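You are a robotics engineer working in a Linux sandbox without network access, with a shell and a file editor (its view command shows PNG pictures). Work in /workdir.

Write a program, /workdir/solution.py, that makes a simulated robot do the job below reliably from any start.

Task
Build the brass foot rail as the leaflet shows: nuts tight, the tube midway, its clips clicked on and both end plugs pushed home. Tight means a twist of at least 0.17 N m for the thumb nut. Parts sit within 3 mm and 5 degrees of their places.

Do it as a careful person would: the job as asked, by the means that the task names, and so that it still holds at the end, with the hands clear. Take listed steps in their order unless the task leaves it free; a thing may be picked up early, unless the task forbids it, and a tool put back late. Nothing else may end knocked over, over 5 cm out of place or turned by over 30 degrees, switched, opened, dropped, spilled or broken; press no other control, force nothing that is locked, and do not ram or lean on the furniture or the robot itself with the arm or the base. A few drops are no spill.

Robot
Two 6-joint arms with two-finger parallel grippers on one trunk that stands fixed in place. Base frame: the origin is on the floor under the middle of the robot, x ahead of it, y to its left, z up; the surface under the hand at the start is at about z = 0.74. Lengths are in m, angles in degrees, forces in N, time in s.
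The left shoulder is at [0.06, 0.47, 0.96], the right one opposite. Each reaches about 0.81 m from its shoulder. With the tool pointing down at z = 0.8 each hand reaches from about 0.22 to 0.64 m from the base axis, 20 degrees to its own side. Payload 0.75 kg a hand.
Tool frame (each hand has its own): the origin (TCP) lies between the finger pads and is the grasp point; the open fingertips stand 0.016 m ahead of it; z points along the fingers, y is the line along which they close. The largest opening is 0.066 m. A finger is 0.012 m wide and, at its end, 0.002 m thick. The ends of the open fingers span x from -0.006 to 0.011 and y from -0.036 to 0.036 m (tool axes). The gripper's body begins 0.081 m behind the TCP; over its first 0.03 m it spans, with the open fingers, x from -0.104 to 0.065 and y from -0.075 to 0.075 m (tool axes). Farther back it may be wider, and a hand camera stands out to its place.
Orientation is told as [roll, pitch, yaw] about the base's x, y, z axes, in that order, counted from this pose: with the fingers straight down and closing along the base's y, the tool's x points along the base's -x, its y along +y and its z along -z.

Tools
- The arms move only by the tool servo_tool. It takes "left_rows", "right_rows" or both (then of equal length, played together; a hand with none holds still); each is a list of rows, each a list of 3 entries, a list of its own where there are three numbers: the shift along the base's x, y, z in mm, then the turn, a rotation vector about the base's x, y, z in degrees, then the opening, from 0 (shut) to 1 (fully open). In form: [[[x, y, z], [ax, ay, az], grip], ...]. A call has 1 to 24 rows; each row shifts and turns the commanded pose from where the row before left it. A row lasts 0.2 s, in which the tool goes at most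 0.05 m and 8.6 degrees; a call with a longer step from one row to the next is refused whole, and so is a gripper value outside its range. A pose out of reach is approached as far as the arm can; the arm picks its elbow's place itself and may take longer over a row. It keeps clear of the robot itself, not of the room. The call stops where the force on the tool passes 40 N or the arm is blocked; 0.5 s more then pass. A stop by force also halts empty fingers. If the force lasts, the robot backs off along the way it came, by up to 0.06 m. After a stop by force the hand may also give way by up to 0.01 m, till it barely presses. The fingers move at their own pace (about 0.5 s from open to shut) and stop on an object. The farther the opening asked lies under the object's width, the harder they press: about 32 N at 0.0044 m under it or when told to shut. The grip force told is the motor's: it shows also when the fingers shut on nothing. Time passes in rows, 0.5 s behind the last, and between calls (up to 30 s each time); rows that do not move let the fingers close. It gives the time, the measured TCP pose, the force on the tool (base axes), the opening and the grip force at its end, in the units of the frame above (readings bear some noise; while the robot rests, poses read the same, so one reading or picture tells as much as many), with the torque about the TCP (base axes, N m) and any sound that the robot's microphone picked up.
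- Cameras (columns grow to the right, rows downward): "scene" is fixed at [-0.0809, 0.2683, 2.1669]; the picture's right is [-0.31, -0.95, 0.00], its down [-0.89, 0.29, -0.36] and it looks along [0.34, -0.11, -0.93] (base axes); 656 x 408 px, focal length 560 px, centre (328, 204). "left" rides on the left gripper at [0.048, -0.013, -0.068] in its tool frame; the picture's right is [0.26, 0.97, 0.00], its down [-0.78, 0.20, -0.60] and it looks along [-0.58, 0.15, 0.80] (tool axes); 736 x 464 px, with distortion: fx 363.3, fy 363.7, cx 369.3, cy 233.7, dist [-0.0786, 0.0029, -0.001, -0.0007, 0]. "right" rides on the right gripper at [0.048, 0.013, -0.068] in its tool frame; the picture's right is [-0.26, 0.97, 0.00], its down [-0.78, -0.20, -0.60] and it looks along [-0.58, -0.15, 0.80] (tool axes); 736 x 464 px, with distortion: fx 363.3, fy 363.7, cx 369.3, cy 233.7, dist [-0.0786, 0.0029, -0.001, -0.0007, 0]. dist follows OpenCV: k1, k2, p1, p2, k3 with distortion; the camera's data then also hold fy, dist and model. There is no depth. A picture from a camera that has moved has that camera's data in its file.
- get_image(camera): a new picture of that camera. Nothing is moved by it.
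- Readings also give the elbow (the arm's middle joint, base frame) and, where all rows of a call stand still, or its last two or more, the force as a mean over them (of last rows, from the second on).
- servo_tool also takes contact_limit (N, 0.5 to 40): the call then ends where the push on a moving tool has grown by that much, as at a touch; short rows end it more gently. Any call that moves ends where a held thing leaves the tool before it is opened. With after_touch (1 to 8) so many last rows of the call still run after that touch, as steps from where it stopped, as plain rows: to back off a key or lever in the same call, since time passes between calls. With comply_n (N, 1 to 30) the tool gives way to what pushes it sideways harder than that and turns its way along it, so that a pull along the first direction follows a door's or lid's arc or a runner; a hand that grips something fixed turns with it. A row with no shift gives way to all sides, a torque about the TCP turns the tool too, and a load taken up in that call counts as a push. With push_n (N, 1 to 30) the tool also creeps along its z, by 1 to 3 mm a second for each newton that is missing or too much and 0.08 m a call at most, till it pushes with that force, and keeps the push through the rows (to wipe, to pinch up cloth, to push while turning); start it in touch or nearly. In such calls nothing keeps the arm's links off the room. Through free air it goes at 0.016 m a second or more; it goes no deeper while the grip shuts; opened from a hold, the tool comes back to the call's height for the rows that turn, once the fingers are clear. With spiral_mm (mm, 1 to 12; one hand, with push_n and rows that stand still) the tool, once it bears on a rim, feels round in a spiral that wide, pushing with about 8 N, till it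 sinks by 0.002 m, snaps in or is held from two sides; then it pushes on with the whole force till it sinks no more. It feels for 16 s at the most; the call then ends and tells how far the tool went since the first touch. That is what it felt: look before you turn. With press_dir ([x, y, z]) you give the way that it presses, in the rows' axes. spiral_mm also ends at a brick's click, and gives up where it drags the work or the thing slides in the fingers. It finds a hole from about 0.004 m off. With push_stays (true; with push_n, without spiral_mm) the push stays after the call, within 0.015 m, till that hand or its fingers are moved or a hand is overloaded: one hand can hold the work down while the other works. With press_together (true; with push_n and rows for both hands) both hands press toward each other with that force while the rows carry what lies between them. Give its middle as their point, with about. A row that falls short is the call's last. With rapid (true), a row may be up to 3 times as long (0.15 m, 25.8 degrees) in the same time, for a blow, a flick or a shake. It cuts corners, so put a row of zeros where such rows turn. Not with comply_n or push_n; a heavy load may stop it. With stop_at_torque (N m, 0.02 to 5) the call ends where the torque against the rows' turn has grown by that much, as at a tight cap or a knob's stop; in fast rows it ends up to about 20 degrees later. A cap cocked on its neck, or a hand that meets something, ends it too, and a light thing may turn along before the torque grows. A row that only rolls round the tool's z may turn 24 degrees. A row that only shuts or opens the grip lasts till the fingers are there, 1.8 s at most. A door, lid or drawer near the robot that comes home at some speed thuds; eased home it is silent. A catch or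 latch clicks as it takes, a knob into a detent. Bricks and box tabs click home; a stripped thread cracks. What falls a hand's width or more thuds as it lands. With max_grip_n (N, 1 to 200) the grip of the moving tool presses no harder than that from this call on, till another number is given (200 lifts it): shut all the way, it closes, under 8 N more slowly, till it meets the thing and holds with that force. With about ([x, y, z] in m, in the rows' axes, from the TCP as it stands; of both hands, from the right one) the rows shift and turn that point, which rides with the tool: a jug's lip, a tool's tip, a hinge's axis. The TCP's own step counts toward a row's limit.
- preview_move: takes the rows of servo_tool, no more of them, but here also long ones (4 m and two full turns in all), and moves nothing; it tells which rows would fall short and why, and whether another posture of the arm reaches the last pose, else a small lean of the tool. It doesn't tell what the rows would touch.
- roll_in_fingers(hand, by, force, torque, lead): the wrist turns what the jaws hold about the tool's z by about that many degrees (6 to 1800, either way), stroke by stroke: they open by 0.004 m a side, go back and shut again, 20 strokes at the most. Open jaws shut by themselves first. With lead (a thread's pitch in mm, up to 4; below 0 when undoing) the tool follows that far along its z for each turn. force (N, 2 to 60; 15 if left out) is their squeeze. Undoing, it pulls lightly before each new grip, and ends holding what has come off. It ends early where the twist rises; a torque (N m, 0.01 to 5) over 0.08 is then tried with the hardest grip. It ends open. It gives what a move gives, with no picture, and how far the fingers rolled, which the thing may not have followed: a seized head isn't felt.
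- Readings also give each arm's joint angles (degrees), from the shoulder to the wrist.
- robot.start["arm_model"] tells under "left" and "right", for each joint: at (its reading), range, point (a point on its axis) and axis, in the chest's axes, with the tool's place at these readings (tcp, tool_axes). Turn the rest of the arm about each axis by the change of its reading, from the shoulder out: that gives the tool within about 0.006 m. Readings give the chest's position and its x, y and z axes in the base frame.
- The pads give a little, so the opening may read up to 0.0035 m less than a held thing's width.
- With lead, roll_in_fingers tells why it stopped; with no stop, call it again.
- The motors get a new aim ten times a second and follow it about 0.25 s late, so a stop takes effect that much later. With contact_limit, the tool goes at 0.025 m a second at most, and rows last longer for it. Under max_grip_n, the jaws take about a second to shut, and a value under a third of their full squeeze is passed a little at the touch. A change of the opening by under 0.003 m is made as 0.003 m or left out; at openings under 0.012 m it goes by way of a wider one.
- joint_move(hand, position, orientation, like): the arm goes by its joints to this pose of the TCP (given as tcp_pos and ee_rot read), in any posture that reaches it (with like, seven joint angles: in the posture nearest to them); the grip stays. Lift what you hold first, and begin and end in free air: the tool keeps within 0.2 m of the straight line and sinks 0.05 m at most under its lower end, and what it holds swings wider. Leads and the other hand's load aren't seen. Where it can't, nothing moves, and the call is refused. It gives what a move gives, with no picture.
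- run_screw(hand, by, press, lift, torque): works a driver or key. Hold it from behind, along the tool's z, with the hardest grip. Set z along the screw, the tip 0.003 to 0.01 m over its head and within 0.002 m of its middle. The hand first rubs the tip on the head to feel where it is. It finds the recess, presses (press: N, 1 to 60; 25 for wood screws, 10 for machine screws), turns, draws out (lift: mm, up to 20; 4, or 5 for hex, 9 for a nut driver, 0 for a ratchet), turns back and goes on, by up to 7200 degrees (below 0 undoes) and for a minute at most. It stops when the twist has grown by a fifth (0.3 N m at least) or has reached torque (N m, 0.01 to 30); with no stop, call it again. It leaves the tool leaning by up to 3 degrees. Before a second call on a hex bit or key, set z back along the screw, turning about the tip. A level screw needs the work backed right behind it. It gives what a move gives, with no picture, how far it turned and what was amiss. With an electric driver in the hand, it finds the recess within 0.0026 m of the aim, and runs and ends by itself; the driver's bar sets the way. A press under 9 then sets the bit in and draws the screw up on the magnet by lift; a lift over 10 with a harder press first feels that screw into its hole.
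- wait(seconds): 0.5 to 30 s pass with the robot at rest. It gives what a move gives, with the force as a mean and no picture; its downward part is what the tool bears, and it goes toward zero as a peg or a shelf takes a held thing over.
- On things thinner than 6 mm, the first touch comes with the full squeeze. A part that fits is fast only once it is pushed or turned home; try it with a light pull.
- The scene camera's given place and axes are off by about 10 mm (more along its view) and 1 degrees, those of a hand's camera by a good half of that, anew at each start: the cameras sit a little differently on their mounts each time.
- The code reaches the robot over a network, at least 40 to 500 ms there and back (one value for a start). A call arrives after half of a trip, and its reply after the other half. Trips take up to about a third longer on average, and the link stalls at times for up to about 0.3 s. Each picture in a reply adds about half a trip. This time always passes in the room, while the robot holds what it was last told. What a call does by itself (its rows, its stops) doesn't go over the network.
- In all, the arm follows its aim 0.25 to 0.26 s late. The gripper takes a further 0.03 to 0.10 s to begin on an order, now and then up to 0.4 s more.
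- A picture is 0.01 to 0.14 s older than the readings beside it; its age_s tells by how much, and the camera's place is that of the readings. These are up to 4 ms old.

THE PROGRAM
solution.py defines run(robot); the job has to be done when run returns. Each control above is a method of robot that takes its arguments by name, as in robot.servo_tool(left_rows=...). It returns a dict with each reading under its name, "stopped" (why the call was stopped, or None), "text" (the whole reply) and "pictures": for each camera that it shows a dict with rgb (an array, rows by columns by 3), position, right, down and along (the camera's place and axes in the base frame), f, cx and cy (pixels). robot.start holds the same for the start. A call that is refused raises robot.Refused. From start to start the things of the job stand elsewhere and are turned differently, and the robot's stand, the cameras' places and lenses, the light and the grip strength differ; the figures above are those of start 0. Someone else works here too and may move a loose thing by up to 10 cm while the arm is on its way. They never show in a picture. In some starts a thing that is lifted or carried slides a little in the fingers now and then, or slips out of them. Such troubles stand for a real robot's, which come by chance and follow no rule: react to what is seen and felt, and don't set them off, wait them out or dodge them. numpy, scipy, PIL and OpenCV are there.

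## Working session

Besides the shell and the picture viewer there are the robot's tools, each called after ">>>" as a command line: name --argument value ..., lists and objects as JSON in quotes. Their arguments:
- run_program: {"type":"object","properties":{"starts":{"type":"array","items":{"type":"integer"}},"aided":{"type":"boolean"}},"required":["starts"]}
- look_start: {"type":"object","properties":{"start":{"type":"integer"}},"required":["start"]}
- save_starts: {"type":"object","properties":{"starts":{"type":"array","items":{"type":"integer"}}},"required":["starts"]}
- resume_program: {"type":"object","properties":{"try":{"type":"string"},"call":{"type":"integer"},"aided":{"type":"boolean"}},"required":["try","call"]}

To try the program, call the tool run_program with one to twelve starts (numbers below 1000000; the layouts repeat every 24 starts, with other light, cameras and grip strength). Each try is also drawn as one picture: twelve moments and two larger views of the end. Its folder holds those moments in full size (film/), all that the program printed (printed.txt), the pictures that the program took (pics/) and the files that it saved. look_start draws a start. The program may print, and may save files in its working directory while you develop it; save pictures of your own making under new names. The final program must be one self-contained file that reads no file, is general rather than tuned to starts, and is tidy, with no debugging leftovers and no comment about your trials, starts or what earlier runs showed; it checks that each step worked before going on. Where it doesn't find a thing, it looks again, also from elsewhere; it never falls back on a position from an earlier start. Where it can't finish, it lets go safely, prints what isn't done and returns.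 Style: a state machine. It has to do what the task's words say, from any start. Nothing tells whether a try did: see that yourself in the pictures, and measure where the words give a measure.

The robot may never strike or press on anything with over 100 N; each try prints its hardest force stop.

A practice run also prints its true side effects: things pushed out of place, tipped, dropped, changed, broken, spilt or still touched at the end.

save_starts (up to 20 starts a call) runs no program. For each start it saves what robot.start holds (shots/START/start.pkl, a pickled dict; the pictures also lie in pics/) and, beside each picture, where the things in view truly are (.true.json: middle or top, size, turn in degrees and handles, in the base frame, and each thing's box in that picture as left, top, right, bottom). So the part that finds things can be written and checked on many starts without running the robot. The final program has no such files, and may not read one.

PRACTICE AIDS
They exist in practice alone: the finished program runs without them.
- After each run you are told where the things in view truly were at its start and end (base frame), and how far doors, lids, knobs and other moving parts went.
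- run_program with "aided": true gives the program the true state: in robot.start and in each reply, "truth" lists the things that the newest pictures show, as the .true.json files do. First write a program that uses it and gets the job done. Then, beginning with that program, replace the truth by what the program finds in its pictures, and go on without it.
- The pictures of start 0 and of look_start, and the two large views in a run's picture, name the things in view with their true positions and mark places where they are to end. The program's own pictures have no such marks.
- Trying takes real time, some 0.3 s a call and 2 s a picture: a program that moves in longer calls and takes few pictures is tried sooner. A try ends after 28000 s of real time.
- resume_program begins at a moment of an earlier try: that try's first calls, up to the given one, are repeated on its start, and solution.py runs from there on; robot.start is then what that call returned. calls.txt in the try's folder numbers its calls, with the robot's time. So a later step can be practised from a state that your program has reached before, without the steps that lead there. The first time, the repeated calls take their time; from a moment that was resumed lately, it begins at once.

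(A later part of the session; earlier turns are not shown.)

```bash
cd /workdir && cat src/00_head.py src/10_shapes.py src/12_kit.py src/20_picture.py
```

```text
"""Builds the brass foot rail: blocks, brackets, nuts, tube, clips, plugs.

All lengths are in metres and all angles in radians unless a name says otherwise.
Poses are 4 x 4 matrices. Every part's frame has its origin in the middle of its
underside as it first stands on the table.
"""
import itertools

import cv2
import numpy as np
from scipy.spatial.transform import Rotation

MM = 1e-3
DEG = np.pi / 180
TABLE_Z = 0.74
HANDS = ("left", "right")
EX, EY, EZ = np.eye(3)
TOOL_DOWN = np.diag([-1.0, 1.0, -1.0])


# ---------------------------------------------------------------- poses

def norm(v):
    return float(np.linalg.norm(v))


def unit(v):
    return v / np.maximum(np.linalg.norm(v, axis=-1, keepdims=True), 1e-12)


def turn(vector):
    return cv2.Rodrigues(np.asarray(vector, float))[0]


def turn_of(R):
    return Rotation.from_matrix(R).as_rotvec()


def pose(p=(0, 0, 0), R=None):
    T = np.eye(4)
    T[:3, 3] = p
    if R is not None:
        T[:3, :3] = R
    return T


def flat_pose(x, y, z, yaw):
    return pose((x, y, z), turn(EZ * yaw))


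def inv(T):
    return pose(-T[:3, :3].T @ T[:3, 3], T[:3, :3].T)


def carry(T, points):
    return np.asarray(points, float) @ T[:3, :3].T + T[:3, 3]


def shifted(T, shift):
    return pose(T[:3, 3] + shift, T[:3, :3])


def gap(A, B):
    """The shift and the turn, in the outer frame, that take pose A to pose B."""
    return np.r_[B[:3, 3] - A[:3, 3], turn_of(B[:3, :3] @ A[:3, :3].T)]


def moved(T, step):
    return pose(T[:3, 3] + step[:3], turn(step[3:]) @ T[:3, :3])


def yaw_of(T):
    return float(np.arctan2(T[1, 0], T[0, 0]))


def angle_between(a, b):
    return float(np.arccos(np.clip(unit(a) @ unit(b), -1, 1)))


# ---------------------------------------------------------------- shapes

TABLE, WALNUT, OAK, BRASS, STEEL, BLACK, PAPER, NOT_BLACK, ANY = range(9)


def loft(sections, caps=True):
    """The outward faces of a solid swept through equally long closed outlines."""
    s = np.asarray(sections, float)
    n = s.shape[1]
    faces = [np.array([a[j], a[(j + 1) % n], b[(j + 1) % n], b[j]])
             for a, b in zip(s, s[1:]) for j in range(n)]
    if caps:
        faces += [s[0][::-1], s[-1]]
    volume = sum(np.linalg.det(f[[0, i, i + 1]]) for f in faces for i in range(1, len(f) - 1))
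    return faces if volume > 0 else [f[::-1] for f in faces]


def box(x, y, z):
    return loft([[(x[0], y[0], level), (x[1], y[0], level), (x[1], y[1], level), (x[0], y[1], level)] for level in z])


def lathe(profile, at=(0, 0, 0), axis="z", span=(0, 360), sides=32):
    """A closed (radius, height) profile swept round an axis."""
    r, h = np.asarray(profile, float).T
    order = [0, 1, 2] if axis == "z" else [2, 0, 1]
    sections = [np.c_[r * np.cos(a), r * np.sin(a), h][:, order] + at
                for a in np.linspace(span[0] * DEG, span[1] * DEG, sides + 1)]
    return loft(sections, caps=span[1] - span[0] < 360)


def ring(inner, outer, low, high, **where):
    return lathe([(inner, low), (outer, low), (outer, high), (inner, high)], **where)


def hole(radius, x, z):
    return ring(0, radius, z - 0.02, z + 0.02, at=(x, 0, 0), sides=20), ANY


def thin_out(points, cell):
    return points[np.unique(points // cell, axis=0, return_index=True)[1]]


def solid_round(corners):
    """Middle and half size of the box round some corners, and its axis if a cylinder holds them too."""
    middle, half = (corners.max(0) + corners.min(0)) / 2, np.ptp(corners, axis=0) / 2
    for axis in (2, 0):
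        if np.hypot(*np.delete(corners - middle, axis, 1).T).max() < 1.02 * np.delete(half, axis).min():
            return middle, half, axis
    return middle, half, None


class Shape:
    """A mesh, given in millimetres, with sample points along all its edges."""

    def __init__(self, pieces, step=1.01, exact_above=-np.inf):
        triangles, stuff, samples = [], [], []
        for faces, material in pieces:
            edges = {}
            for face in faces:
                area = np.cross(face, np.roll(face, -1, 0)).sum(0)
                if norm(area) < 1e-6:
                    continue
                for i in range(1, len(face) - 1):
                    if norm(np.cross(face[i] - face[0], face[i + 1] - face[0])) > 1e-6:
                        triangles.append(face[[0, i, i + 1]])
                        stuff.append(material)
                for a, b in zip(face, np.roll(face, -1, 0)):
                    key = tuple(sorted([tuple(a.round(4)), tuple(b.round(4))]))
                    edges.setdefault(key, []).append(unit(area))
            for (a, b), normals in edges.items():
                a, b = np.array(a), np.array(b)
                if len(normals) != 2 or norm(b - a) < 0.3 or normals[0] @ normals[1] > 0.9999:
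                    continue
                count = max(1, round(norm(b - a) / step))
                samples += [np.r_[(a + (b - a) * (i + 0.5) / count) * MM, unit(b - a),
                                  normals[0], normals[1], material] for i in range(count)]
        self.triangles = np.array(triangles) * MM
        self.stuff, self.material = np.array(stuff), pieces[0][1]
        samples = np.array(samples)
        self.points, self.tangents, self.side_a, self.side_b = np.split(samples[:, :12], 4, 1)
        self.point_stuff = samples[:, 12].astype(int)
        self.sharp = (self.side_a * self.side_b).sum(1) < 0.75
        self.exact = self.points[:, 2] > exact_above * MM
        self.corners = np.unique(self.triangles.reshape(-1, 3).round(6), axis=0)
        self.low, self.high = self.corners.min(0), self.corners.max(0)
        self.middle = (self.low + self.high) / 2
        self.radius = norm(self.high - self.low) / 2
        self.solids = [solid_round(np.vstack(faces) * MM) for faces, material in pieces if material != ANY]
        self.hull = thin_out(np.r_[self.corners, self.points], 5 * MM)

    def distance(self, points):
        """How far points in the shape's frame are from the boxes and cylinders round its pieces."""
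        least = np.full(len(points), np.inf)
        for middle, half, axis in self.solids:
            out = np.abs(points - middle) - half
            if axis is not None:
                across = [i for i in range(3) if i != axis]
                out = np.c_[out[:, axis], np.hypot(*(points - middle)[:, across].T) - half[across[0]]]
            least = np.minimum(least, np.sqrt((np.maximum(out, 0) ** 2).sum(1)) + np.minimum(out.max(1), 0))
        return least

    def cast(self, origin, rays):
        """Distance to the first face along each unit ray, and that face's material."""
        depth, stuff = np.full(len(rays), np.inf), np.full(len(rays), ANY)
        to_middle = self.middle - origin
        near = np.flatnonzero(to_middle @ to_middle - (rays @ to_middle) ** 2 < self.radius ** 2)
        a, b, c = np.moveaxis(self.triangles - origin, 1, 0)
        normal = np.cross(b - a, c - a)
        front = np.flatnonzero((normal * a).sum(1) < 0)
        if len(near) and len(front):
            a, b, c, normal = a[front], b[front], c[front], normal[front]
            d = rays[near]
            i, j = np.nonzero((d @ np.cross(a, b).T <= 0) & (d @ np.cross(b, c).T <= 0)
                              & (d @ np.cross(c, a).T <= 0))
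            t = (normal[j] * a[j]).sum(1) / (normal[j] * d[i]).sum(1)
            order = np.argsort(-t)
            depth[near[i[order]]] = t[order]
            stuff[near[i[order]]] = self.stuff[front[j[order]]]
        return depth, stuff


BOTH = (-1, 1)


def board_shape():
    stud = [(0, 19.9), (2.85, 19.9), (2.85, 58.4), (2.15, 59.7), (0, 59.7)]
    return Shape([(box((-229.8, 229.8), (-54.8, 54.8), (0, 19.9)), WALNUT)]
                 + [(lathe(stud, at=(x, 0, 0), sides=16), STEEL) for x in (-185, -85, 85, 185)]
                 + [(box((-12, 12), (s * 54.8, s * 77), (0, 1.5)), STEEL) for s in BOTH], step=1.51)


def block_shape():
    return Shape([(box((-70, 70), (-24.9, 24.9), (0, 18.1)), OAK)] + [hole(3.7, s * 50, 18.1) for s in BOTH])


def bracket_shape():
    post = [(0, 4.7), (16, 4.7), (10.6, 8.5), (10.6, 29.6), (0, 29.6)]
    return Shape([(box((-64, 64), (-19.9, 19.9), (0, 4.7)), BRASS), (lathe(post, sides=24), BRASS),
                  (ring(19.4, 24.4, -11.8, 11.8, at=(0, 0, 52), axis="x", span=(180, 360), sides=16), BRASS)]
                 + [(box((s * 8.2, s * 11.8), (t * 23.4, t * 27.7), (41.5, 51.9)), BRASS) for s in BOTH for t in BOTH]
                 + [hole(3.6, s * 50, 4.7) for s in BOTH])


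def nut_shape():
    return Shape([(ring(0, 10.8, 0, 12, sides=24), STEEL), hole(3.2, 0, 12)])


def tube_shape():
    return Shape([(ring(16.5, 19, -220, 220, at=(0, 0, 19), axis="x", sides=48), BRASS)], step=3.01)


def clip_shape():
    return Shape([(ring(19.7, 24.6, -11.8, 11.8, at=(0, 0, 9.7), axis="x", span=(0, 180), sides=16), BRASS)]
                 + [(box((-7.3, 7.3), (s * 23.4, s * 28), (0, 17.4)), BRASS) for s in BOTH])


def plug_shape():
    dome = [(19 * np.cos(a), 35.2 + 9.8 * np.sin(a)) for a in np.linspace(0, np.pi / 2, 7)]
    return Shape([(lathe([(0, 0), (14.15, 0), (15.6, 3), (15.6, 26.7), (19, 26.7)] + dome), BRASS)])


def finger_shape(side):
    cuts = [(15.2, -1.05, 8.95, 8.95, 1.16, -0.27, -0.27), (-18.8, -12.4, 15.4, 16, 15.7, 2.7, 3.4),
            (-45, -25, 30, 30, 22, 4, 4), (-62, -25, 32, 32, 24, 4, 4)]
    sections = [[(back, side * pad_back, z), (pad_front, side * pad, z), (front, side * outer, z), (back, side * outer, z)]
                for z, back, pad_front, front, outer, pad_back, pad in cuts]
    return Shape([(loft(sections), BLACK)], exact_above=-17)


def leaflet_shape():
    """The leaning leaflet; the hands also keep out of the room behind it, where its prop stands."""
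    shape = Shape([(loft([[(x, 96, 0), (x, -37, 265), (x, -38, 265), (x, 95, 0)] for x in (-210, 210)]), PAPER)], step=5.01)
    shape.solids = [(np.array([0, -z / 4, z + 5]) * MM, np.array([210, 96 - z / 4, 5]) * MM, None) for z in range(0, 265, 10)]
    shape.low[1] = -0.096
    return shape


def tube_rests_shape():
    return Shape([(box((s * 125, s * 155), (-32, 32), (0, 22)), OAK) for s in BOTH], step=5.01)


SHAPES = {"board": board_shape(), "block": block_shape(), "bracket": bracket_shape(), "nut": nut_shape(),
          "tube": tube_shape(), "clip": clip_shape(), "plug": plug_shape(), "leaflet": leaflet_shape(),
          "tube rests": tube_rests_shape(), "finger+": finger_shape(1), "finger-": finger_shape(-1)}
KIT = {"block": 2, "bracket": 2, "nut": 4, "tube": 1, "clip": 2, "plug": 2}
ROUND = ("nut", "plug")
WEIGHT = {"block": 0.9, "bracket": 2.8, "nut": 0.3, "tube": 3.6, "clip": 0.7, "plug": 2.4}

# Heights over the table, and places along the board and the tube.
BOARD_TOP, BLOCK_Z, BRACKET_Z, PLATE_Z, THREAD_Z, STUD_TOP, AXIS_Z = np.array([20, 22.3, 40.7, 45.4, 52, 60, 92.6]) * MM
PAIR_X, STUD_X = 0.135, (-0.185, -0.085, 0.085, 0.185)
TUBE_HALF, TUBE_RADIUS, SPIGOT, PLUG_HEIGHT, CLIP_AXIS, CLIP_TOP = np.array([220, 19, 26.7, 45, 9.7, 34.3]) * MM

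# ---------------------------------------------------------------- pictures

def step_up(x, low, high):
    return np.clip((x - low) / (high - low), 0, 1)


class Picture:
    """One camera picture, its lens and, per pixel, how well each material fits."""

    def __init__(self, data, camera):
        self.camera = camera
        self.rgb = data["rgb"].astype(np.float32)
        self.height, self.width = self.rgb.shape[:2]
        self.focal = np.array([data["f"], data.get("fy", data["f"])], float)
        self.centre = np.array([data["cx"], data["cy"]], float) - 0.5
        self.dist = np.asarray(data.get("dist", np.zeros(5)), float)
        self.material, self.edges = None, {}

    def project(self, points):
        """Pixels of points in the camera's frame; far outside for points out of view."""
        z = np.maximum(points[:, 2], 1e-4)
        x, y = points[:, 0] / z, points[:, 1] / z
        k1, k2, p1, p2, k3 = self.dist
        r2 = np.minimum(x * x + y * y, 2.5)
        gain = 1 + r2 * (k1 + r2 * (k2 + r2 * k3))
        return np.c_[x * gain + 2 * p1 * x * y + p2 * (r2 + 2 * x * x),
                     y * gain + 2 * p2 * x * y + p1 * (r2 + 2 * y * y)] * self.focal + self.centre

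    def rays(self, pixels):
        flat = (np.asarray(pixels, float).reshape(-1, 1, 2) - self.centre) / self.focal
        flat = cv2.undistortPoints(flat, np.eye(3), self.dist)[:, 0]
        return unit(np.c_[flat, np.ones(len(flat))])

    def grid(self, cell):
        columns, rows = (np.arange(size // cell) * cell + (cell - 1) / 2 for size in (self.width, self.height))
        return np.stack(np.meshgrid(columns, rows), -1).reshape(-1, 2)

    def inside(self, pixels, margin=0):
        return ((pixels >= margin) & (pixels <= np.array([self.width, self.height]) - 1 - margin)).all(-1)

    def sort_colours(self, on_table):
        """Tells the materials by their hue against that of the table, seen at these pixels."""
        smooth = cv2.GaussianBlur(self.rgb, (0, 0), 0.9)
        level = np.log(smooth + 6)
        light, red, yellow = level.mean(2), level[..., 0] - level[..., 1], level[..., 1] - level[..., 2]
        u, v = on_table.astype(int).T
        seen = np.c_[light[v, u], red[v, u], yellow[v, u]]
        wood = (seen[:, 0] > 4.0) & (seen[:, 2] > 0.09) & (seen[:, 2] < 0.45)
        usual = np.array([4.7, 0.15, 0.24])
        if wood.sum() > 20:
            usual = np.median(seen[wood], 0)
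            usual = np.median(seen[wood & (np.abs(seen[:, 2] - usual[2]) <= 0.07)].tolist() + [usual], 0)
        light, red, yellow = light - usual[0], red - usual[1], yellow - usual[2]
        glare = step_up(smooth[..., 0], 225, 245) * step_up(-red, 0.0, 0.05)
        shadow = step_up(-light, 0.7, 1.2)
        table = np.maximum(step_up(-np.hypot(red, yellow), -0.13, -0.07), 0.7 * shadow)
        walnut = np.maximum(step_up(-yellow, 0.06, 0.13) * step_up(-light, -0.1, 0.2) * step_up(red, -0.1, -0.04),
                            0.7 * shadow)
        oak = step_up(yellow + red, 0.08, 0.16) * step_up(-yellow, -0.5, -0.35) * step_up(red, 0.0, 0.05) * (1 - 0.7 * shadow)
        brass = np.maximum(step_up(yellow, 0.07, 0.16) * (1 - 0.3 * shadow), glare)
        steel = step_up(-red, 0.03, 0.07) * step_up(-yellow, 0.09, 0.16) * step_up(light, -1.1, -0.7)
        black = step_up(-light, 0.2, 0.6) * step_up(-yellow, 0.03, 0.12)
        paper = step_up(light, 0.08, 0.22) * step_up(-yellow, 0.08, 0.15)
        self.material = np.stack([(255 * m).astype(np.uint8)
                                  for m in (table, walnut, oak, brass, steel, black, paper, 1 - black, np.ones_like(light))])

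    def share(self, layer, pixels, maps=None):
        """How well each pixel fits the material given for it, or its value in a layer of other maps."""
        u = np.clip(pixels[..., 0] + 0.5, 0, self.width - 1).astype(int)
        v = np.clip(pixels[..., 1] + 0.5, 0, self.height - 1).astype(int)
        return (self.material if maps is None else maps)[layer, v, u] * np.float32(1 / 255)

    def edge_maps(self, pace):
        """For eight directions across an edge, how clear an edge lies within half a pace of each pixel."""
        size = 2 * int(pace / 2) + 1
        if not self.edges:
            smooth = cv2.GaussianBlur(self.rgb, (0, 0), 0.8)
            slopes = [cv2.Sobel(smooth, -1, *axis, scale=0.25) for axis in ((1, 0), (0, 1))]
            mix = np.float32([[1 / 3, 1, 0.58], [1 / 3, -1, 0.58], [1 / 3, 0, -1.15]])
            u, v = (slope @ mix for slope in slopes)
            uu, uv, vv = ((a * b) @ np.ones(3, np.float32) for a, b in ((u, u), (u, v), (v, v)))
            strength = np.sqrt(np.hypot(uu - vv, 2 * uv))
            clear = np.tanh(np.maximum(strength - 2.5, 0) / (6 + 0.08 * (smooth @ mix[:, 0])))
            clear *= step_up(strength / (cv2.dilate(strength, np.ones((5, 5), np.uint8)) + 1e-3), 0.4, 0.8)
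            direction = np.arctan2(2 * uv, uu - vv)
            self.edges[1] = np.array([(255 * clear * step_up(np.cos(direction - np.float32(k * np.pi / 4)), 0.3, 0.85)).astype(np.uint8)
                                      for k in range(8)])
        if size not in self.edges:
            self.edges[size] = np.array([cv2.dilate(m, np.ones((size, size), np.uint8)) for m in self.edges[1]])
        return self.edges[size]

    def edges_across(self, outline, reach):
        """The best few colour edges along each outline normal: offsets and their merits."""
        offsets = np.arange(-reach - 1.5, reach + 1.6, 0.5)
        normal = outline.normal[:, None]
        line = outline.pixels[:, None] + offsets[None, :, None] * normal
        along = normal[..., ::-1] * [1, -1]
        colour = sum(cv2.remap(self.rgb, (line + k * along).astype(np.float32), None, cv2.INTER_LINEAR,
                               borderMode=cv2.BORDER_REPLICATE) for k in (-1.5, -0.5, 0.5, 1.5)) / 4
        change = colour[:, 4:] - colour[:, :-4]
        grey = change.mean(2)
        strength = np.sqrt(grey ** 2 + 2 * ((change - grey[..., None]) ** 2).sum(2))
        before, middle, after = strength[:, :-2], strength[:, 1:-1], strength[:, 2:]
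        line, level = line[:, 3:-3], colour[:, 3:-3].mean(2)
        merit = np.tanh(np.maximum(middle - 2.5, 0) / (6 + 0.08 * level))
        merit *= (middle >= before) & (middle > after) & self.inside(line, 2)
        merit *= 0.25 + 0.75 * self.share(outline.inner[:, None], line - 2.2 * normal)
        merit *= 0.25 + 0.75 * self.share(outline.outer[:, None], line + 2.2 * normal)
        exact = offsets[3:-3] + 0.25 * (after - before) / np.maximum(2 * middle - before - after, 1e-6)
        best = np.argsort(-merit, 1)[:, :6]
        return np.take_along_axis(exact, best, 1), np.take_along_axis(merit, best, 1)
```

```bash
cd /workdir && cat src/30_model.py src/35_find.py src/40_kin.py src/45_arm.py
```

```text
# ---------------------------------------------------------------- the estimate of where everything is

class Frame:
    """A pose, relative to its parent, whose error is a part of the model's state."""

    def __init__(self, model, size=6, shape=None):
        self.model, self.shape = model, shape
        self.index = model.grow(size)
        self.basis = np.eye(6, size)
        self.parent, self.base = None, np.eye(4)

    def put(self, base, spread, parent=None):
        """Starts the estimate anew; spread is in mm and degrees, in the parent's axes."""
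        self.base, self.parent = base, parent
        self.model.x[self.index] = 0
        self.model.P[self.index] = 0
        self.model.P[:, self.index] = 0
        self.loosen(spread)

    def loosen(self, spread):
        i = self.index[:6]
        self.model.P[i, i] += (np.asarray(spread, float) * np.repeat([MM, DEG], 3)) ** 2

    @property
    def local(self):
        return moved(self.base, self.basis @ self.model.x[self.index])

    @property
    def T(self):
        return self.local if self.parent is None else self.parent.T @ self.local

    @property
    def p(self):
        return self.T[:3, 3]

    def slopes(self, points, directions):
        """How far points riding on this frame go along the directions, per unit of state."""
        J = np.zeros((len(points), len(self.model.x)))
        frame = self
        while frame is not None:
            R = np.eye(3) if frame.parent is None else frame.parent.T[:3, :3]
            J[:, frame.index] += np.c_[directions @ R, np.cross(points - frame.p, directions) @ R] @ frame.basis
            frame = frame.parent
        return J


class Outline:
    """The edge points of one body that a picture should show."""

    def __init__(self, picture, body, others, spacing):
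        shape, T = body.shape, body.T
        self.picture, self.body = picture, body
        to_camera = inv(picture.camera.T) @ T
        eye = inv(to_camera)[:3, 3]
        view = unit(eye - shape.points)
        a, b = (shape.side_a * view).sum(1), (shape.side_b * view).sum(1)
        rim = (a > 0) != (b > 0)
        k = np.flatnonzero((rim | (shape.sharp & (np.minimum(a, b) > 0.08))) & shape.exact)
        local = carry(to_camera, shape.points[k])
        pixels = picture.project(local)
        keep = picture.inside(pixels, 4) & (local[:, 2] > 0.02)
        k, local, pixels = k[keep], local[keep], pixels[keep]
        outward = unit(shape.side_a[k] + shape.side_b[k])
        ahead = picture.project(local + shape.tangents[k] @ to_camera[:3, :3].T * 1e-4) - pixels
        normal = unit(ahead[:, ::-1] * [1, -1])
        aside = picture.project(local + outward @ to_camera[:3, :3].T * 1e-4) - pixels
        normal *= np.where((normal * aside).sum(1) < 0, -1, 1)[:, None]
        cell = np.c_[pixels // spacing, np.arctan2(normal[:, 1], normal[:, 0]) // 0.8, rim[k]]
        first = np.unique(cell, axis=0, return_index=True)[1]
        first = first[np.linalg.norm(ahead[first], axis=1) * local[first, 2] > 0.25e-4 * picture.focal[0]]
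        k, self.pixels, self.normal = k[first], pixels[first], normal[first]
        self.k, self.points, self.rim = k, shape.points[k], rim[k]
        self.inner, self.outer = shape.point_stuff[k], np.full(len(k), ANY)
        if len(k):
            self.drop_hidden(carry(T, self.points + outward[first] * 2e-4), others)
        self.weight = np.where(self.rim, 1.0, 0.5)

    def drop_hidden(self, probes, others):
        picture = self.picture
        camera = picture.camera.T
        eye = camera[:3, 3]
        far = np.linalg.norm(probes - eye, axis=1)
        rays = np.r_[unit(probes - eye), picture.rays(self.pixels + 3 * self.normal) @ camera[:3, :3].T,
                     picture.rays(self.pixels - 2 * self.normal) @ camera[:3, :3].T]
        depth, stuff, who = (part.reshape(3, -1) for part in cast(others, eye, rays))
        foreign = who[1:] != id(self.body)
        keep = (depth[0] > far - 1e-4) & ~(foreign & (depth[1:] < far - 0.02)).any(0)
        self.outer = np.where(self.rim | (depth[1] < far + 0.01), stuff[1], ANY)
        if self.body.shape.material == BLACK:
            self.outer[self.outer != BLACK] = NOT_BLACK
        self.inner = np.where(depth[2] < far + 0.01, stuff[2], ANY)
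        for name in ("k", "points", "pixels", "normal", "rim", "inner", "outer"):
            setattr(self, name, getattr(self, name)[keep])

    def suits(self, k, shifts, pace):
        """How well the edges at points k and the colours on both their sides agree, for each set of pixel shifts."""
        picture, normal = self.picture, self.normal[k]
        pixels = self.pixels[k].astype(np.float32) + shifts
        off = (max(2.2, 0.7 * pace) * normal).astype(np.float32)
        direction = np.round(np.arctan2(normal[:, 1], normal[:, 0]) * 8 / np.pi).astype(int) % 8
        fit = 2 * picture.share(direction, pixels, picture.edge_maps(pace))
        for own, other, at in ((self.inner[k], self.outer[k], pixels - off), (self.outer[k], self.inner[k], pixels + off)):
            fit = fit + picture.share(own, at) * (own != ANY) - 0.5 * picture.share(other, at) * (other != ANY) * (other != own)
        return (fit * picture.inside(pixels)).mean(1)

    def now(self):
        """The pixels at the present estimate."""
        return self.picture.project(carry(inv(self.picture.camera.T) @ self.body.T, self.points))

    def slopes(self, normal):
        camera = self.picture.camera
        T = camera.T
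        points = carry(self.body.T, self.points)
        local = carry(inv(T), points)
        pixels = self.picture.project(local)
        gradient = np.stack([((self.picture.project(local + e * 1e-5) - pixels) * normal).sum(1)
                             for e in np.eye(3)], 1) @ T[:3, :3].T * 1e5
        return self.body.slopes(points, gradient) - camera.slopes(points, gradient)


def cast(bodies, eye, rays):
    """Distance to and material of what each ray meets first: a body or the table's plane."""
    depth = np.where(rays[:, 2] < -1e-3, (TABLE_Z - 3e-4 - eye[2]) / np.minimum(rays[:, 2], -1e-3), 9.0)
    stuff = np.where(on_table(eye + rays * depth[:, None]), TABLE, ANY)
    who = np.full(len(rays), -1)
    for body in bodies:
        T = body.T
        d, s = body.shape.cast(carry(inv(T), eye), rays @ T[:3, :3])
        stuff = np.where(d < depth, s, stuff)
        who = np.where(d < depth, id(body), who)
        depth = np.minimum(d, depth)
    return depth, stuff, who


def on_table(points):
    return (points[..., 0] > 0.2) & (points[..., 0] < 0.82) & (np.abs(points[..., 1]) < 0.63)


class Model:
    """A Kalman filter over the poses of hands, cameras and parts, updated by picture edges."""

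    def __init__(self):
        self.x, self.P = np.zeros(0), np.zeros((0, 0))

    def grow(self, size):
        self.x, self.P = np.pad(self.x, (0, size)), np.pad(self.P, (0, size))
        return np.arange(len(self.x) - size, len(self.x))

    def solve(self, start, J, residual, weight):
        """One Gauss-Newton step from the present state, with the prior at start."""
        A = (J * weight[:, None]).T @ J
        b = J.T @ (weight * (residual + J @ (self.x - start)))
        self.x = start + np.linalg.solve(np.eye(len(b)) + self.P @ A, self.P @ b)
        return A

    def slide(self, outline, start):
        """Moves the estimate to where a shifted, turned and scaled outline suits the colours best."""
        k = np.flatnonzero(outline.rim | (outline.inner != outline.outer))
        if len(k) < 12:
            return None
        J = [outline.slopes(np.tile(e, (len(outline.points), 1))) for e in np.eye(2)]
        middle = outline.pixels.mean(0)
        arm = outline.pixels - middle
        size = np.sqrt((arm ** 2).sum(1).mean())
        modes = [(1 + 0 * arm[:, 0], 0 * arm[:, 0]), (0 * arm[:, 0], 1 + 0 * arm[:, 0]),
                 (-arm[:, 1] / size, arm[:, 0] / size), (arm[:, 0] / size, arm[:, 1] / size)]
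        rows = np.array([(a @ J[0] + b @ J[1]) / len(arm) for a, b in modes])
        sigma = np.sqrt(np.einsum("ij,jk,ik->i", rows, self.P, rows))
        if sigma.max() < 2:
            return None
        k = k[np.linspace(0, len(k) - 1, min(len(k), 90)).astype(int)]
        field = np.array(modes, np.float32).transpose(0, 2, 1)
        best, reach = np.zeros((1, 4)), np.minimum(3 * sigma, [90, 90, 0.3 * size, 0.2 * size])
        pace = float(np.clip(reach[:2].max() / 10, 1.5, max(size / 5, 1.5)))
        while True:
            counts = np.minimum(reach / pace + 0.3, [22, 22, 2, 1] if reach[:2].max() > 3 * pace else 2).astype(int)
            steps = pace * np.array(list(itertools.product(*[range(-n, n + 1) for n in counts])))
            grid = (best[:, None] + steps).reshape(-1, 4)
            score = np.concatenate([outline.suits(k, np.tensordot(part, field[:, k], 1), pace)
                                    for part in np.array_split(grid.astype(np.float32), 1 + len(grid) // 2000)])
            score -= 0.015 * ((grid / np.maximum(sigma, 1)) ** 2).sum(1)
            if pace <= 1.5:
                return outline, outline.pixels + np.tensordot(grid[score.argmax()], field, 1)
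            best = []
            while len(best) < 3 and score.max() > -9:
                best.append(grid[score.argmax()])
                score[np.abs(grid - best[-1])[:, :2].max(1) < 1.5 * pace] = -9
            best, reach, pace = np.array(best), np.minimum(3 * sigma, pace), max(pace / 2.5, 1.5)

    def follow(self, start, aims):
        for _ in range(3):
            J, residual, weight = [], [], []
            for outline, aim in aims:
                for axis, e in enumerate(np.eye(2)):
                    J.append(outline.slopes(np.tile(e, (len(aim), 1))))
                    residual.append((aim - outline.now())[:, axis])
                    weight.append(np.full(len(aim), 1.0 / len(aim)))
            self.solve(start, np.vstack(J), np.concatenate(residual), np.concatenate(weight))

    def fit(self, views, bodies, search=True):
        """Updates the state by the edges of (picture, body) pairs; gives each pair's share of edges found."""
        start = self.x.copy()
        aims = []
        for picture, body in views if search else ():
            aim = self.slide(Outline(picture, body, bodies, 5), start)
            if aim:
                aims.append(aim)
                self.follow(start, aims)
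        A, found = 0, []
        for reach, sigmas in ((12, (5, 4, 3, 2.5)), (6, (2.5, 2, 1.5, 1.2)), (3.5, (1.0, 0.8, 0.7, 0.7))):
            outlines = [Outline(picture, body, bodies, 4) for picture, body in views]
            used = [o for o in outlines if len(o.points) >= 6]
            if not used:
                return [0.0] * len(views)
            for o in used:
                o.offsets, o.merits = o.picture.edges_across(o, reach)
                o.J = o.slopes(o.normal)
            for sigma in sigmas:
                residual, weight = [], []
                for o in used:
                    miss = o.offsets - ((o.now() - o.pixels) * o.normal).sum(1)[:, None]
                    like = o.merits ** 2 * np.exp(-0.5 * (miss / sigma) ** 2)
                    total = like.sum(1)
                    residual.append((like * miss).sum(1) / (total + 1e-9))
                    trust = total / (total + 0.15) * o.weight
                    weight.append(trust / max(sigma, 1.0) ** 2 * min(1.0, 100 / o.weight.sum()))
                    o.found, o.trust, o.miss = float(trust.sum() / o.weight.sum()), trust, residual[-1]
                A = self.solve(start, np.vstack([o.J for o in used]), np.concatenate(residual), np.concatenate(weight))
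            found = [o.found if o in used else 0.0 for o in outlines]
        P = np.linalg.solve(np.eye(len(self.x)) + self.P @ A, self.P)
        self.P = (P + P.T) / 2
        self.outlines = used
        return found


# ---------------------------------------------------------------- finding parts

def lying(kind, tip=(0, 0, 0), rise=0.0):
    """The pose of a part that lies on the table, tipped over by a turn given in degrees."""
    R = turn(np.array(tip) * DEG)
    return pose((0, 0, TABLE_Z + rise - (SHAPES[kind].corners @ R.T)[:, 2].min()), R)


def silhouette(picture, shape, T, scale):
    """The mask of a shape at pose T, scaled, and the picture's pixel at the mask's corner."""
    pixels = picture.project(carry(inv(picture.camera.T) @ T, shape.triangles.reshape(-1, 3))).clip(-2000, 3000)
    corner = pixels.min(0) - 5 / scale
    mask = np.zeros(np.ceil((pixels.max(0) - corner) * scale + 6).astype(int)[::-1], np.uint8)
    corners = np.round((pixels - corner) * scale * 16).astype(np.int32).reshape(-1, 3, 2)
    a, b = corners[:, 1] - corners[:, 0], corners[:, 2] - corners[:, 0]
    for triangle in corners[a[:, 0] * b[:, 1] < a[:, 1] * b[:, 0]]:
        cv2.fillConvexPoly(mask, triangle, 1, cv2.LINE_8, 4)
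    return mask, corner


def patch(size):
    return cv2.getStructuringElement(cv2.MORPH_ELLIPSE, (size, size))


def on_plane(picture, pixels, z):
    T = picture.camera.T
    rays = picture.rays(pixels) @ T[:3, :3].T
    return T[:3, 3] + rays * ((z - T[2, 3]) / np.minimum(rays[:, 2], -1e-3))[:, None]


def match_shape(picture, shape, rest, yaws, pixel, reach, evidence, seen):
    """The pose near a pixel at which the shape, lying as at rest, covers the evidence best."""
    middle = carry(rest, shape.middle)
    spot = on_plane(picture, [pixel], middle[2])[0]
    distance = norm(spot - picture.camera.p)
    span = 2 * shape.radius * picture.focal[0] / distance
    if not 4 < span < 1200:
        return 0.0, rest
    scale = min(1.0, max(48, 24 * shape.radius / np.sort(shape.high - shape.low)[1]) / span)
    half = int((0.8 * span + reach) * scale) + 12
    corner = np.asarray(pixel) - half / scale
    warp = np.array([[scale, 0, -corner[0] * scale], [0, scale, -corner[1] * scale]])
    blur = max(1, int(1 / scale))
    evidence, seen = (cv2.warpAffine(cv2.blur(m, (blur, blur)), warp, (2 * half, 2 * half))
                      for m in (evidence * seen, seen))
    best = 0.0, rest
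    for yaw in yaws:
        T = flat_pose(spot[0], spot[1], 0, yaw) @ shifted(rest, (-middle[0], -middle[1], 0))
        inner, origin = silhouette(picture, shape, T, scale)
        if max(inner.shape) >= 2 * half:
            continue
        border = (cv2.dilate(inner, np.ones((7, 7), np.uint8)) - inner).astype(np.float32)
        inner = cv2.blur(inner.astype(np.float32), (3, 3)) * inner
        inner = np.clip(2 * inner - 1, 0, 1)
        hit, known, spill = (cv2.matchTemplate(a, b, cv2.TM_CCORR)
                             for a, b in ((evidence, inner), (seen, inner), (evidence, border)))
        score = hit / (0.75 * known + 0.25 * inner.sum() + spill * (0.6 * inner.sum() / border.sum() + 0.3))
        _, top, _, at = cv2.minMaxLoc(score)
        if top > best[0]:
            place = on_plane(picture, [pixel + corner + np.array(at) / scale - origin], middle[2])[0]
            best = top, shifted(T, place - spot)
    return best


class Expected:
    """What a picture should show by the present estimate, and where it shows the bare table or board."""

    CELL = 4

    def __init__(self, picture, bodies):
        self.picture = picture
        self.grid = picture.grid(self.CELL)
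        T = picture.camera.T
        _, self.stuff, self.who = cast(bodies, T[:3, 3], picture.rays(self.grid) @ T[:3, :3].T)
        self.bare = cv2.erode(self.spread(np.isin(self.stuff, (TABLE, WALNUT))), patch(11))
        self.clear = cv2.erode(self.spread(~np.isin(self.stuff, (BLACK, PAPER))), patch(11))

    def spread(self, cells):
        picture = self.picture
        cells = cells.reshape(picture.height // self.CELL, -1).astype(np.float32)
        return cv2.resize(cells, (picture.width, picture.height), interpolation=cv2.INTER_NEAREST)

    def in_view(self, shape, T):
        """The share of a shape that is neither outside the picture nor behind the fingers or the leaflet."""
        pixels = self.picture.project(carry(inv(self.picture.camera.T) @ T, shape.hull))
        u, v = pixels[self.picture.inside(pixels, 3)].astype(int).T
        return self.clear[v, u].sum() / len(pixels)

    def presence(self, body):
        """The share of a body's pixels that have its colour."""
        pixels = self.grid[self.who == id(body)]
        return self.picture.share(body.shape.material, pixels).mean() if len(pixels) > 5 else np.nan


def sightings(picture, expected, tips):
    """(Score, kind, pose) of each part that explains a patch of colour where table or board should be bare."""
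    colours = picture.material * np.float32(1 / 255)
    on_board, found = expected.spread(expected.stuff == WALNUT), []
    for materials in ((OAK, BRASS), (STEEL,)):
        mask = (colours[list(materials)].max(0) * expected.bare > 0.5).astype(np.uint8)
        mask = cv2.morphologyEx(cv2.morphologyEx(mask, cv2.MORPH_CLOSE, patch(3)), cv2.MORPH_OPEN, patch(5))
        _, labels, stats, middles = cv2.connectedComponentsWithStats(mask)
        for label in range(1, len(stats)):
            (*_, width, height, area), middle = stats[label], middles[label]
            area *= (norm(on_plane(picture, [middle], TABLE_Z + 0.015)[0] - picture.camera.p) / picture.focal[0]) ** 2
            rise = BOARD_TOP * (on_board[labels == label].mean() > 0.8)
            options = []
            for kind, tip in tips:
                shape = SHAPES[kind]
                sides = np.sort(shape.high - shape.low)
                if shape.material in materials and 0.25 * sides[0] * sides[2] < area < 8 * sides[1] * sides[2]:
                    yaws = np.arange(0, 360 if any(tip) else 1 if kind in ROUND else 180, min(20, 0.7 / shape.radius))
                    score, T = match_shape(picture, shape, lying(kind, tip, rise), yaws * DEG, middle, max(width, height) / 3,
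                                           colours[shape.material], expected.bare)
                    options.append((score - 0.03 * any(tip), kind, T))
            found += sorted(options, key=lambda option: -option[0])[:2]
    return sorted(found, key=lambda option: -option[0])

# ---------------------------------------------------------------- the arms' geometry

class Linkage:
    """Waist, shoulder, elbow, forearm roll, wrist pitch, tool roll; all zero points the arm up."""

    LOW = np.array([-170, -85, 20, -150, -100, -168]) * DEG
    HIGH = np.array([170, 79.5, 155, 150, 123, 168]) * DEG

    def __init__(self, description, chest):
        points = np.array(description["point"]) + chest
        self.shoulder = points[1]
        self.upper, self.fore = norm(points[3] - points[1]), norm(points[5] - points[3])
        self.hand = norm(np.array(description["tcp"]) + chest - points[5])

    def chain(self, q):
        """The tool's pose, and each joint's axis and a point on it."""
        R, p, axes, points = np.eye(3), self.shoulder, [], []
        for angle, axis, length in zip(q, (EZ, EY, EY, EZ, EY, EZ), (0, self.upper, self.fore, 0, self.hand, 0)):
            axes.append(R @ axis)
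            points.append(p)
            R = R @ turn(axis * angle)
            p = p + R[:, 2] * length
        return pose(p, R), np.array(axes), np.array(points)

    def forward(self, q):
        return self.chain(q)[0]

    def jacobian(self, q):
        T, axes, points = self.chain(q)
        return np.c_[np.cross(axes, T[:3, 3] - points), axes].T

    def stretch(self, T):
        """How far the wrist is from the shoulder."""
        return norm(T[:3, 3] - T[:3, 2] * self.hand - self.shoulder)

    def inverse(self, T):
        wrist = T[:3, 3] - T[:3, 2] * self.hand - self.shoulder
        a, b = self.upper, self.fore
        elbow = np.arccos(np.clip((wrist @ wrist - a * a - b * b) / (2 * a * b), -1, 1))
        shoulder = np.arctan2(np.hypot(*wrist[:2]), wrist[2]) - np.arctan2(b * np.sin(elbow), a + b * np.cos(elbow))
        waist = np.arctan2(wrist[1], wrist[0])
        R = (turn(EZ * waist) @ turn(EY * (shoulder + elbow))).T @ T[:3, :3]
        return np.array([waist, shoulder, elbow, np.arctan2(R[1, 2], R[0, 2]),
                         np.arccos(np.clip(R[2, 2], -1, 1)), np.arctan2(R[2, 1], -R[2, 0])])

    def weight_moments(self, q):
        """For each joint, the lever by which the hand's weight turns it."""
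        T, axes, points = self.chain(q)
        lever = T[:3, 3] - 0.11 * T[:3, 2] - points
        return axes[:, 1] * lever[:, 0] - axes[:, 0] * lever[:, 1]


class Lag:
    """Learns how far each soft joint stays off its command: a drifting offset, the weight's sag, and friction."""

    USUAL = np.array([[0, 1.0, 0.62, 0, 0, 0], [0, 4.0, 0, 7, 7, 0], [0.25, 0.8, 0.48, 0.12, 0.1, 0.35]]).T * DEG
    SPREAD = np.array([[0.03, 0.2, 0.2, 0.1, 0.1, 0.1], [0, 0.7, 0, 2, 2, 0], [0.07, 0.2, 0.12, 0.05, 0.05, 0.1]]).T * DEG
    NOISE = np.array([0.09, 0.11, 0.15, 0.2, 0.2, 0.25]) * DEG
    DRIFT = np.array([0.03, 0.15, 0.15, 0.1, 0.12, 0.05]) * DEG

    def __init__(self):
        self.x, self.P = self.USUAL.copy(), np.array([np.diag(spread ** 2) for spread in self.SPREAD])

    @staticmethod
    def features(moments, way):
        return np.c_[np.ones(6), moments - [0, 0.47, 0.28, 0, 0, 0], -way * np.ones(6)]

    def expected(self, moments, way):
        return (self.features(moments, way) * self.x).sum(1)

    def drift(self, share):
        self.P[:, 0, 0] = np.minimum(self.P[:, 0, 0] + share * self.DRIFT ** 2, (2 * self.DRIFT) ** 2)

    def learn(self, moments, went, lag):
        """Takes in the lag after a move by which the joints went so far."""
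        beyond = lag - self.expected(moments, 0)
        way = np.where(np.abs(went) > 0.12 * DEG, np.sign(went), -np.sign(beyond) * (np.abs(beyond) > self.x[:, 2]))
        noise = self.NOISE * (1 + min(norm(went) / 0.3, 1.5))
        for j, (f, miss) in enumerate(zip(self.features(moments, way), lag - self.expected(moments, way))):
            total = f @ self.P[j] @ f + noise[j] ** 2
            if way[j] and miss ** 2 < 25 * total:
                gain = self.P[j] @ f / total
                self.x[j] += gain * miss
                self.P[j] -= np.outer(gain, gain) * total


class Arm(Frame):
    """One arm: its readings, its command, and the estimate of where its tool truly is.

    The state holds a small free error of the tool's pose, the six joints' zero errors,
    the shift and lean of the arm's foot, and the flex of shoulder and elbow.
    """

    FREE = np.repeat([0.4 * MM, 0.08 * DEG], 3)
    SPREAD = np.r_[FREE, np.array([1.2, 0.7, 0.7, 3, 3, 4]) * DEG, np.array([7, 5, 3]) * MM, np.full(4, 0.45 * DEG)]
    STIFFNESS = np.array([80.0, 265, 227, 10.4, 37, 10.4])
    MOUNT_SPREAD = (3.5, 3.5, 3.5, 0.4, 0.4, 0.4)
    OPENING = 0.066

    def __init__(self, model, name, start):
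        super().__init__(model, len(self.SPREAD))
        model.P[self.index, self.index] = self.SPREAD ** 2
        self.name, self.side = name, 1 if name == "left" else -1
        self.linkage = Linkage(start["arm_model"][name], np.array([0, 0, start["chest position"][2]]))
        read = self.pose_in(start)
        self.q = self.command = self.linkage.inverse(read)
        self.lag, self.grip, self.adrift = Lag(), 1.0, True
        self.held, self.hold, self.weight = None, None, 0.0
        self.mount = inv(read) @ camera_pose(start["pictures"][name])
        self.camera = Frame(model)
        self.camera.put(self.mount, self.MOUNT_SPREAD, self)
        self.fingers = [Frame(model, 0, SHAPES[kind]) for kind in ("finger+", "finger-")]
        self.take(start)

    def pose_in(self, reply):
        R = Rotation.from_euler("xyz", reply[self.name + "_ee_rot"], degrees=True).as_matrix()
        return pose(reply[self.name + "_tcp_pos"], R @ TOOL_DOWN)

    def take(self, reply):
        self.width = reply[self.name + "_gripper_width"]
        self.force = np.array(reply[self.name + "_wrist_force"])
        self.torque = np.array(reply[self.name + "_wrist_torque"])
        for finger, side in zip(self.fingers, (1, -1)):
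            finger.parent, finger.base = self, pose(EY * side * self.width / 2)
        self.stands_at(self.pose_in(reply))

    def stands_at(self, read):
        """Takes a new reading; the farther the arm went, the less its free error is known."""
        q = self.linkage.inverse(read)
        keep = 0.9 * np.exp(-norm((q - self.q) * [1, 1, 1, 1, 1, 0.4]) / 0.5)
        model, i = self.model, self.index[:6]
        model.x[i] *= keep
        model.P[i] *= keep
        model.P[:, i] *= keep
        model.P[i, i] += (1 - keep ** 2) * self.FREE ** 2
        self.lag.drift(min(norm(q - self.q) / 0.4, 1))
        self.q, self.known = q, (None, None)
        J = self.linkage.jacobian(q + model.x[self.index[6:12]])
        lean = [np.r_[np.cross(e, read[:3, 3] - self.linkage.shoulder), e] for e in (EX, EY)]
        self.basis = np.c_[np.eye(6), J, np.eye(6, 3), np.transpose(lean), J[:, 1:3] * self.flex(q)]

    def flex(self, q):
        return (self.linkage.weight_moments(q)[1:3] - [0.47, 0.28]) / 0.4

    def true_at(self, q):
        x = self.model.x[self.index]
        T = self.linkage.forward(q + x[6:12] + np.r_[0, self.flex(q) * x[17:], 0, 0, 0])
        foot = pose(self.linkage.shoulder + x[12:15], turn(np.r_[x[15:17], 0])) @ pose(-self.linkage.shoulder)
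        return moved(foot @ T, x[:6])

    @property
    def local(self):
        state = self.model.x[self.index].tobytes()
        if state != self.known[0]:
            self.known = state, self.true_at(self.q)
        return self.known[1]

    def joints_for(self, T):
        """The joint readings at which the tool truly has pose T."""
        x = self.model.x[self.index]
        foot = pose(self.linkage.shoulder + x[12:15], turn(np.r_[x[15:17], 0])) @ pose(-self.linkage.shoulder)
        q = self.linkage.inverse(inv(foot) @ moved(T, -x[:6]))
        return q - x[6:12] - np.r_[0, self.flex(q) * x[17:], 0, 0, 0]

    def give(self, q, push=None):
        """How far the joints give under the load in the hand and a push."""
        force = EZ * self.weight + (0 if push is None else push)
        return self.linkage.jacobian(q)[:3].T @ force / self.STIFFNESS

    def command_for(self, q, way=0, push=None):
        """The command that brings the soft joints to q, arriving the given way, and pushes with a force."""
        return q - self.lag.expected(self.linkage.weight_moments(q), way) + self.give(q, push)

    def way_to(self, q, since=None):
        return np.clip((q - (self.q if since is None else since)) / (0.08 * DEG), -1, 1)

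    def learn(self, since):
        self.lag.learn(self.linkage.weight_moments(self.q), self.q - since, self.q - self.command + self.give(self.q))


def camera_pose(data):
    return pose(data["position"], Rotation.from_matrix(np.c_[data["right"], data["down"], data["along"]]).as_matrix())


def between(A, B, share):
    return moved(A, gap(A, B) * share)
```

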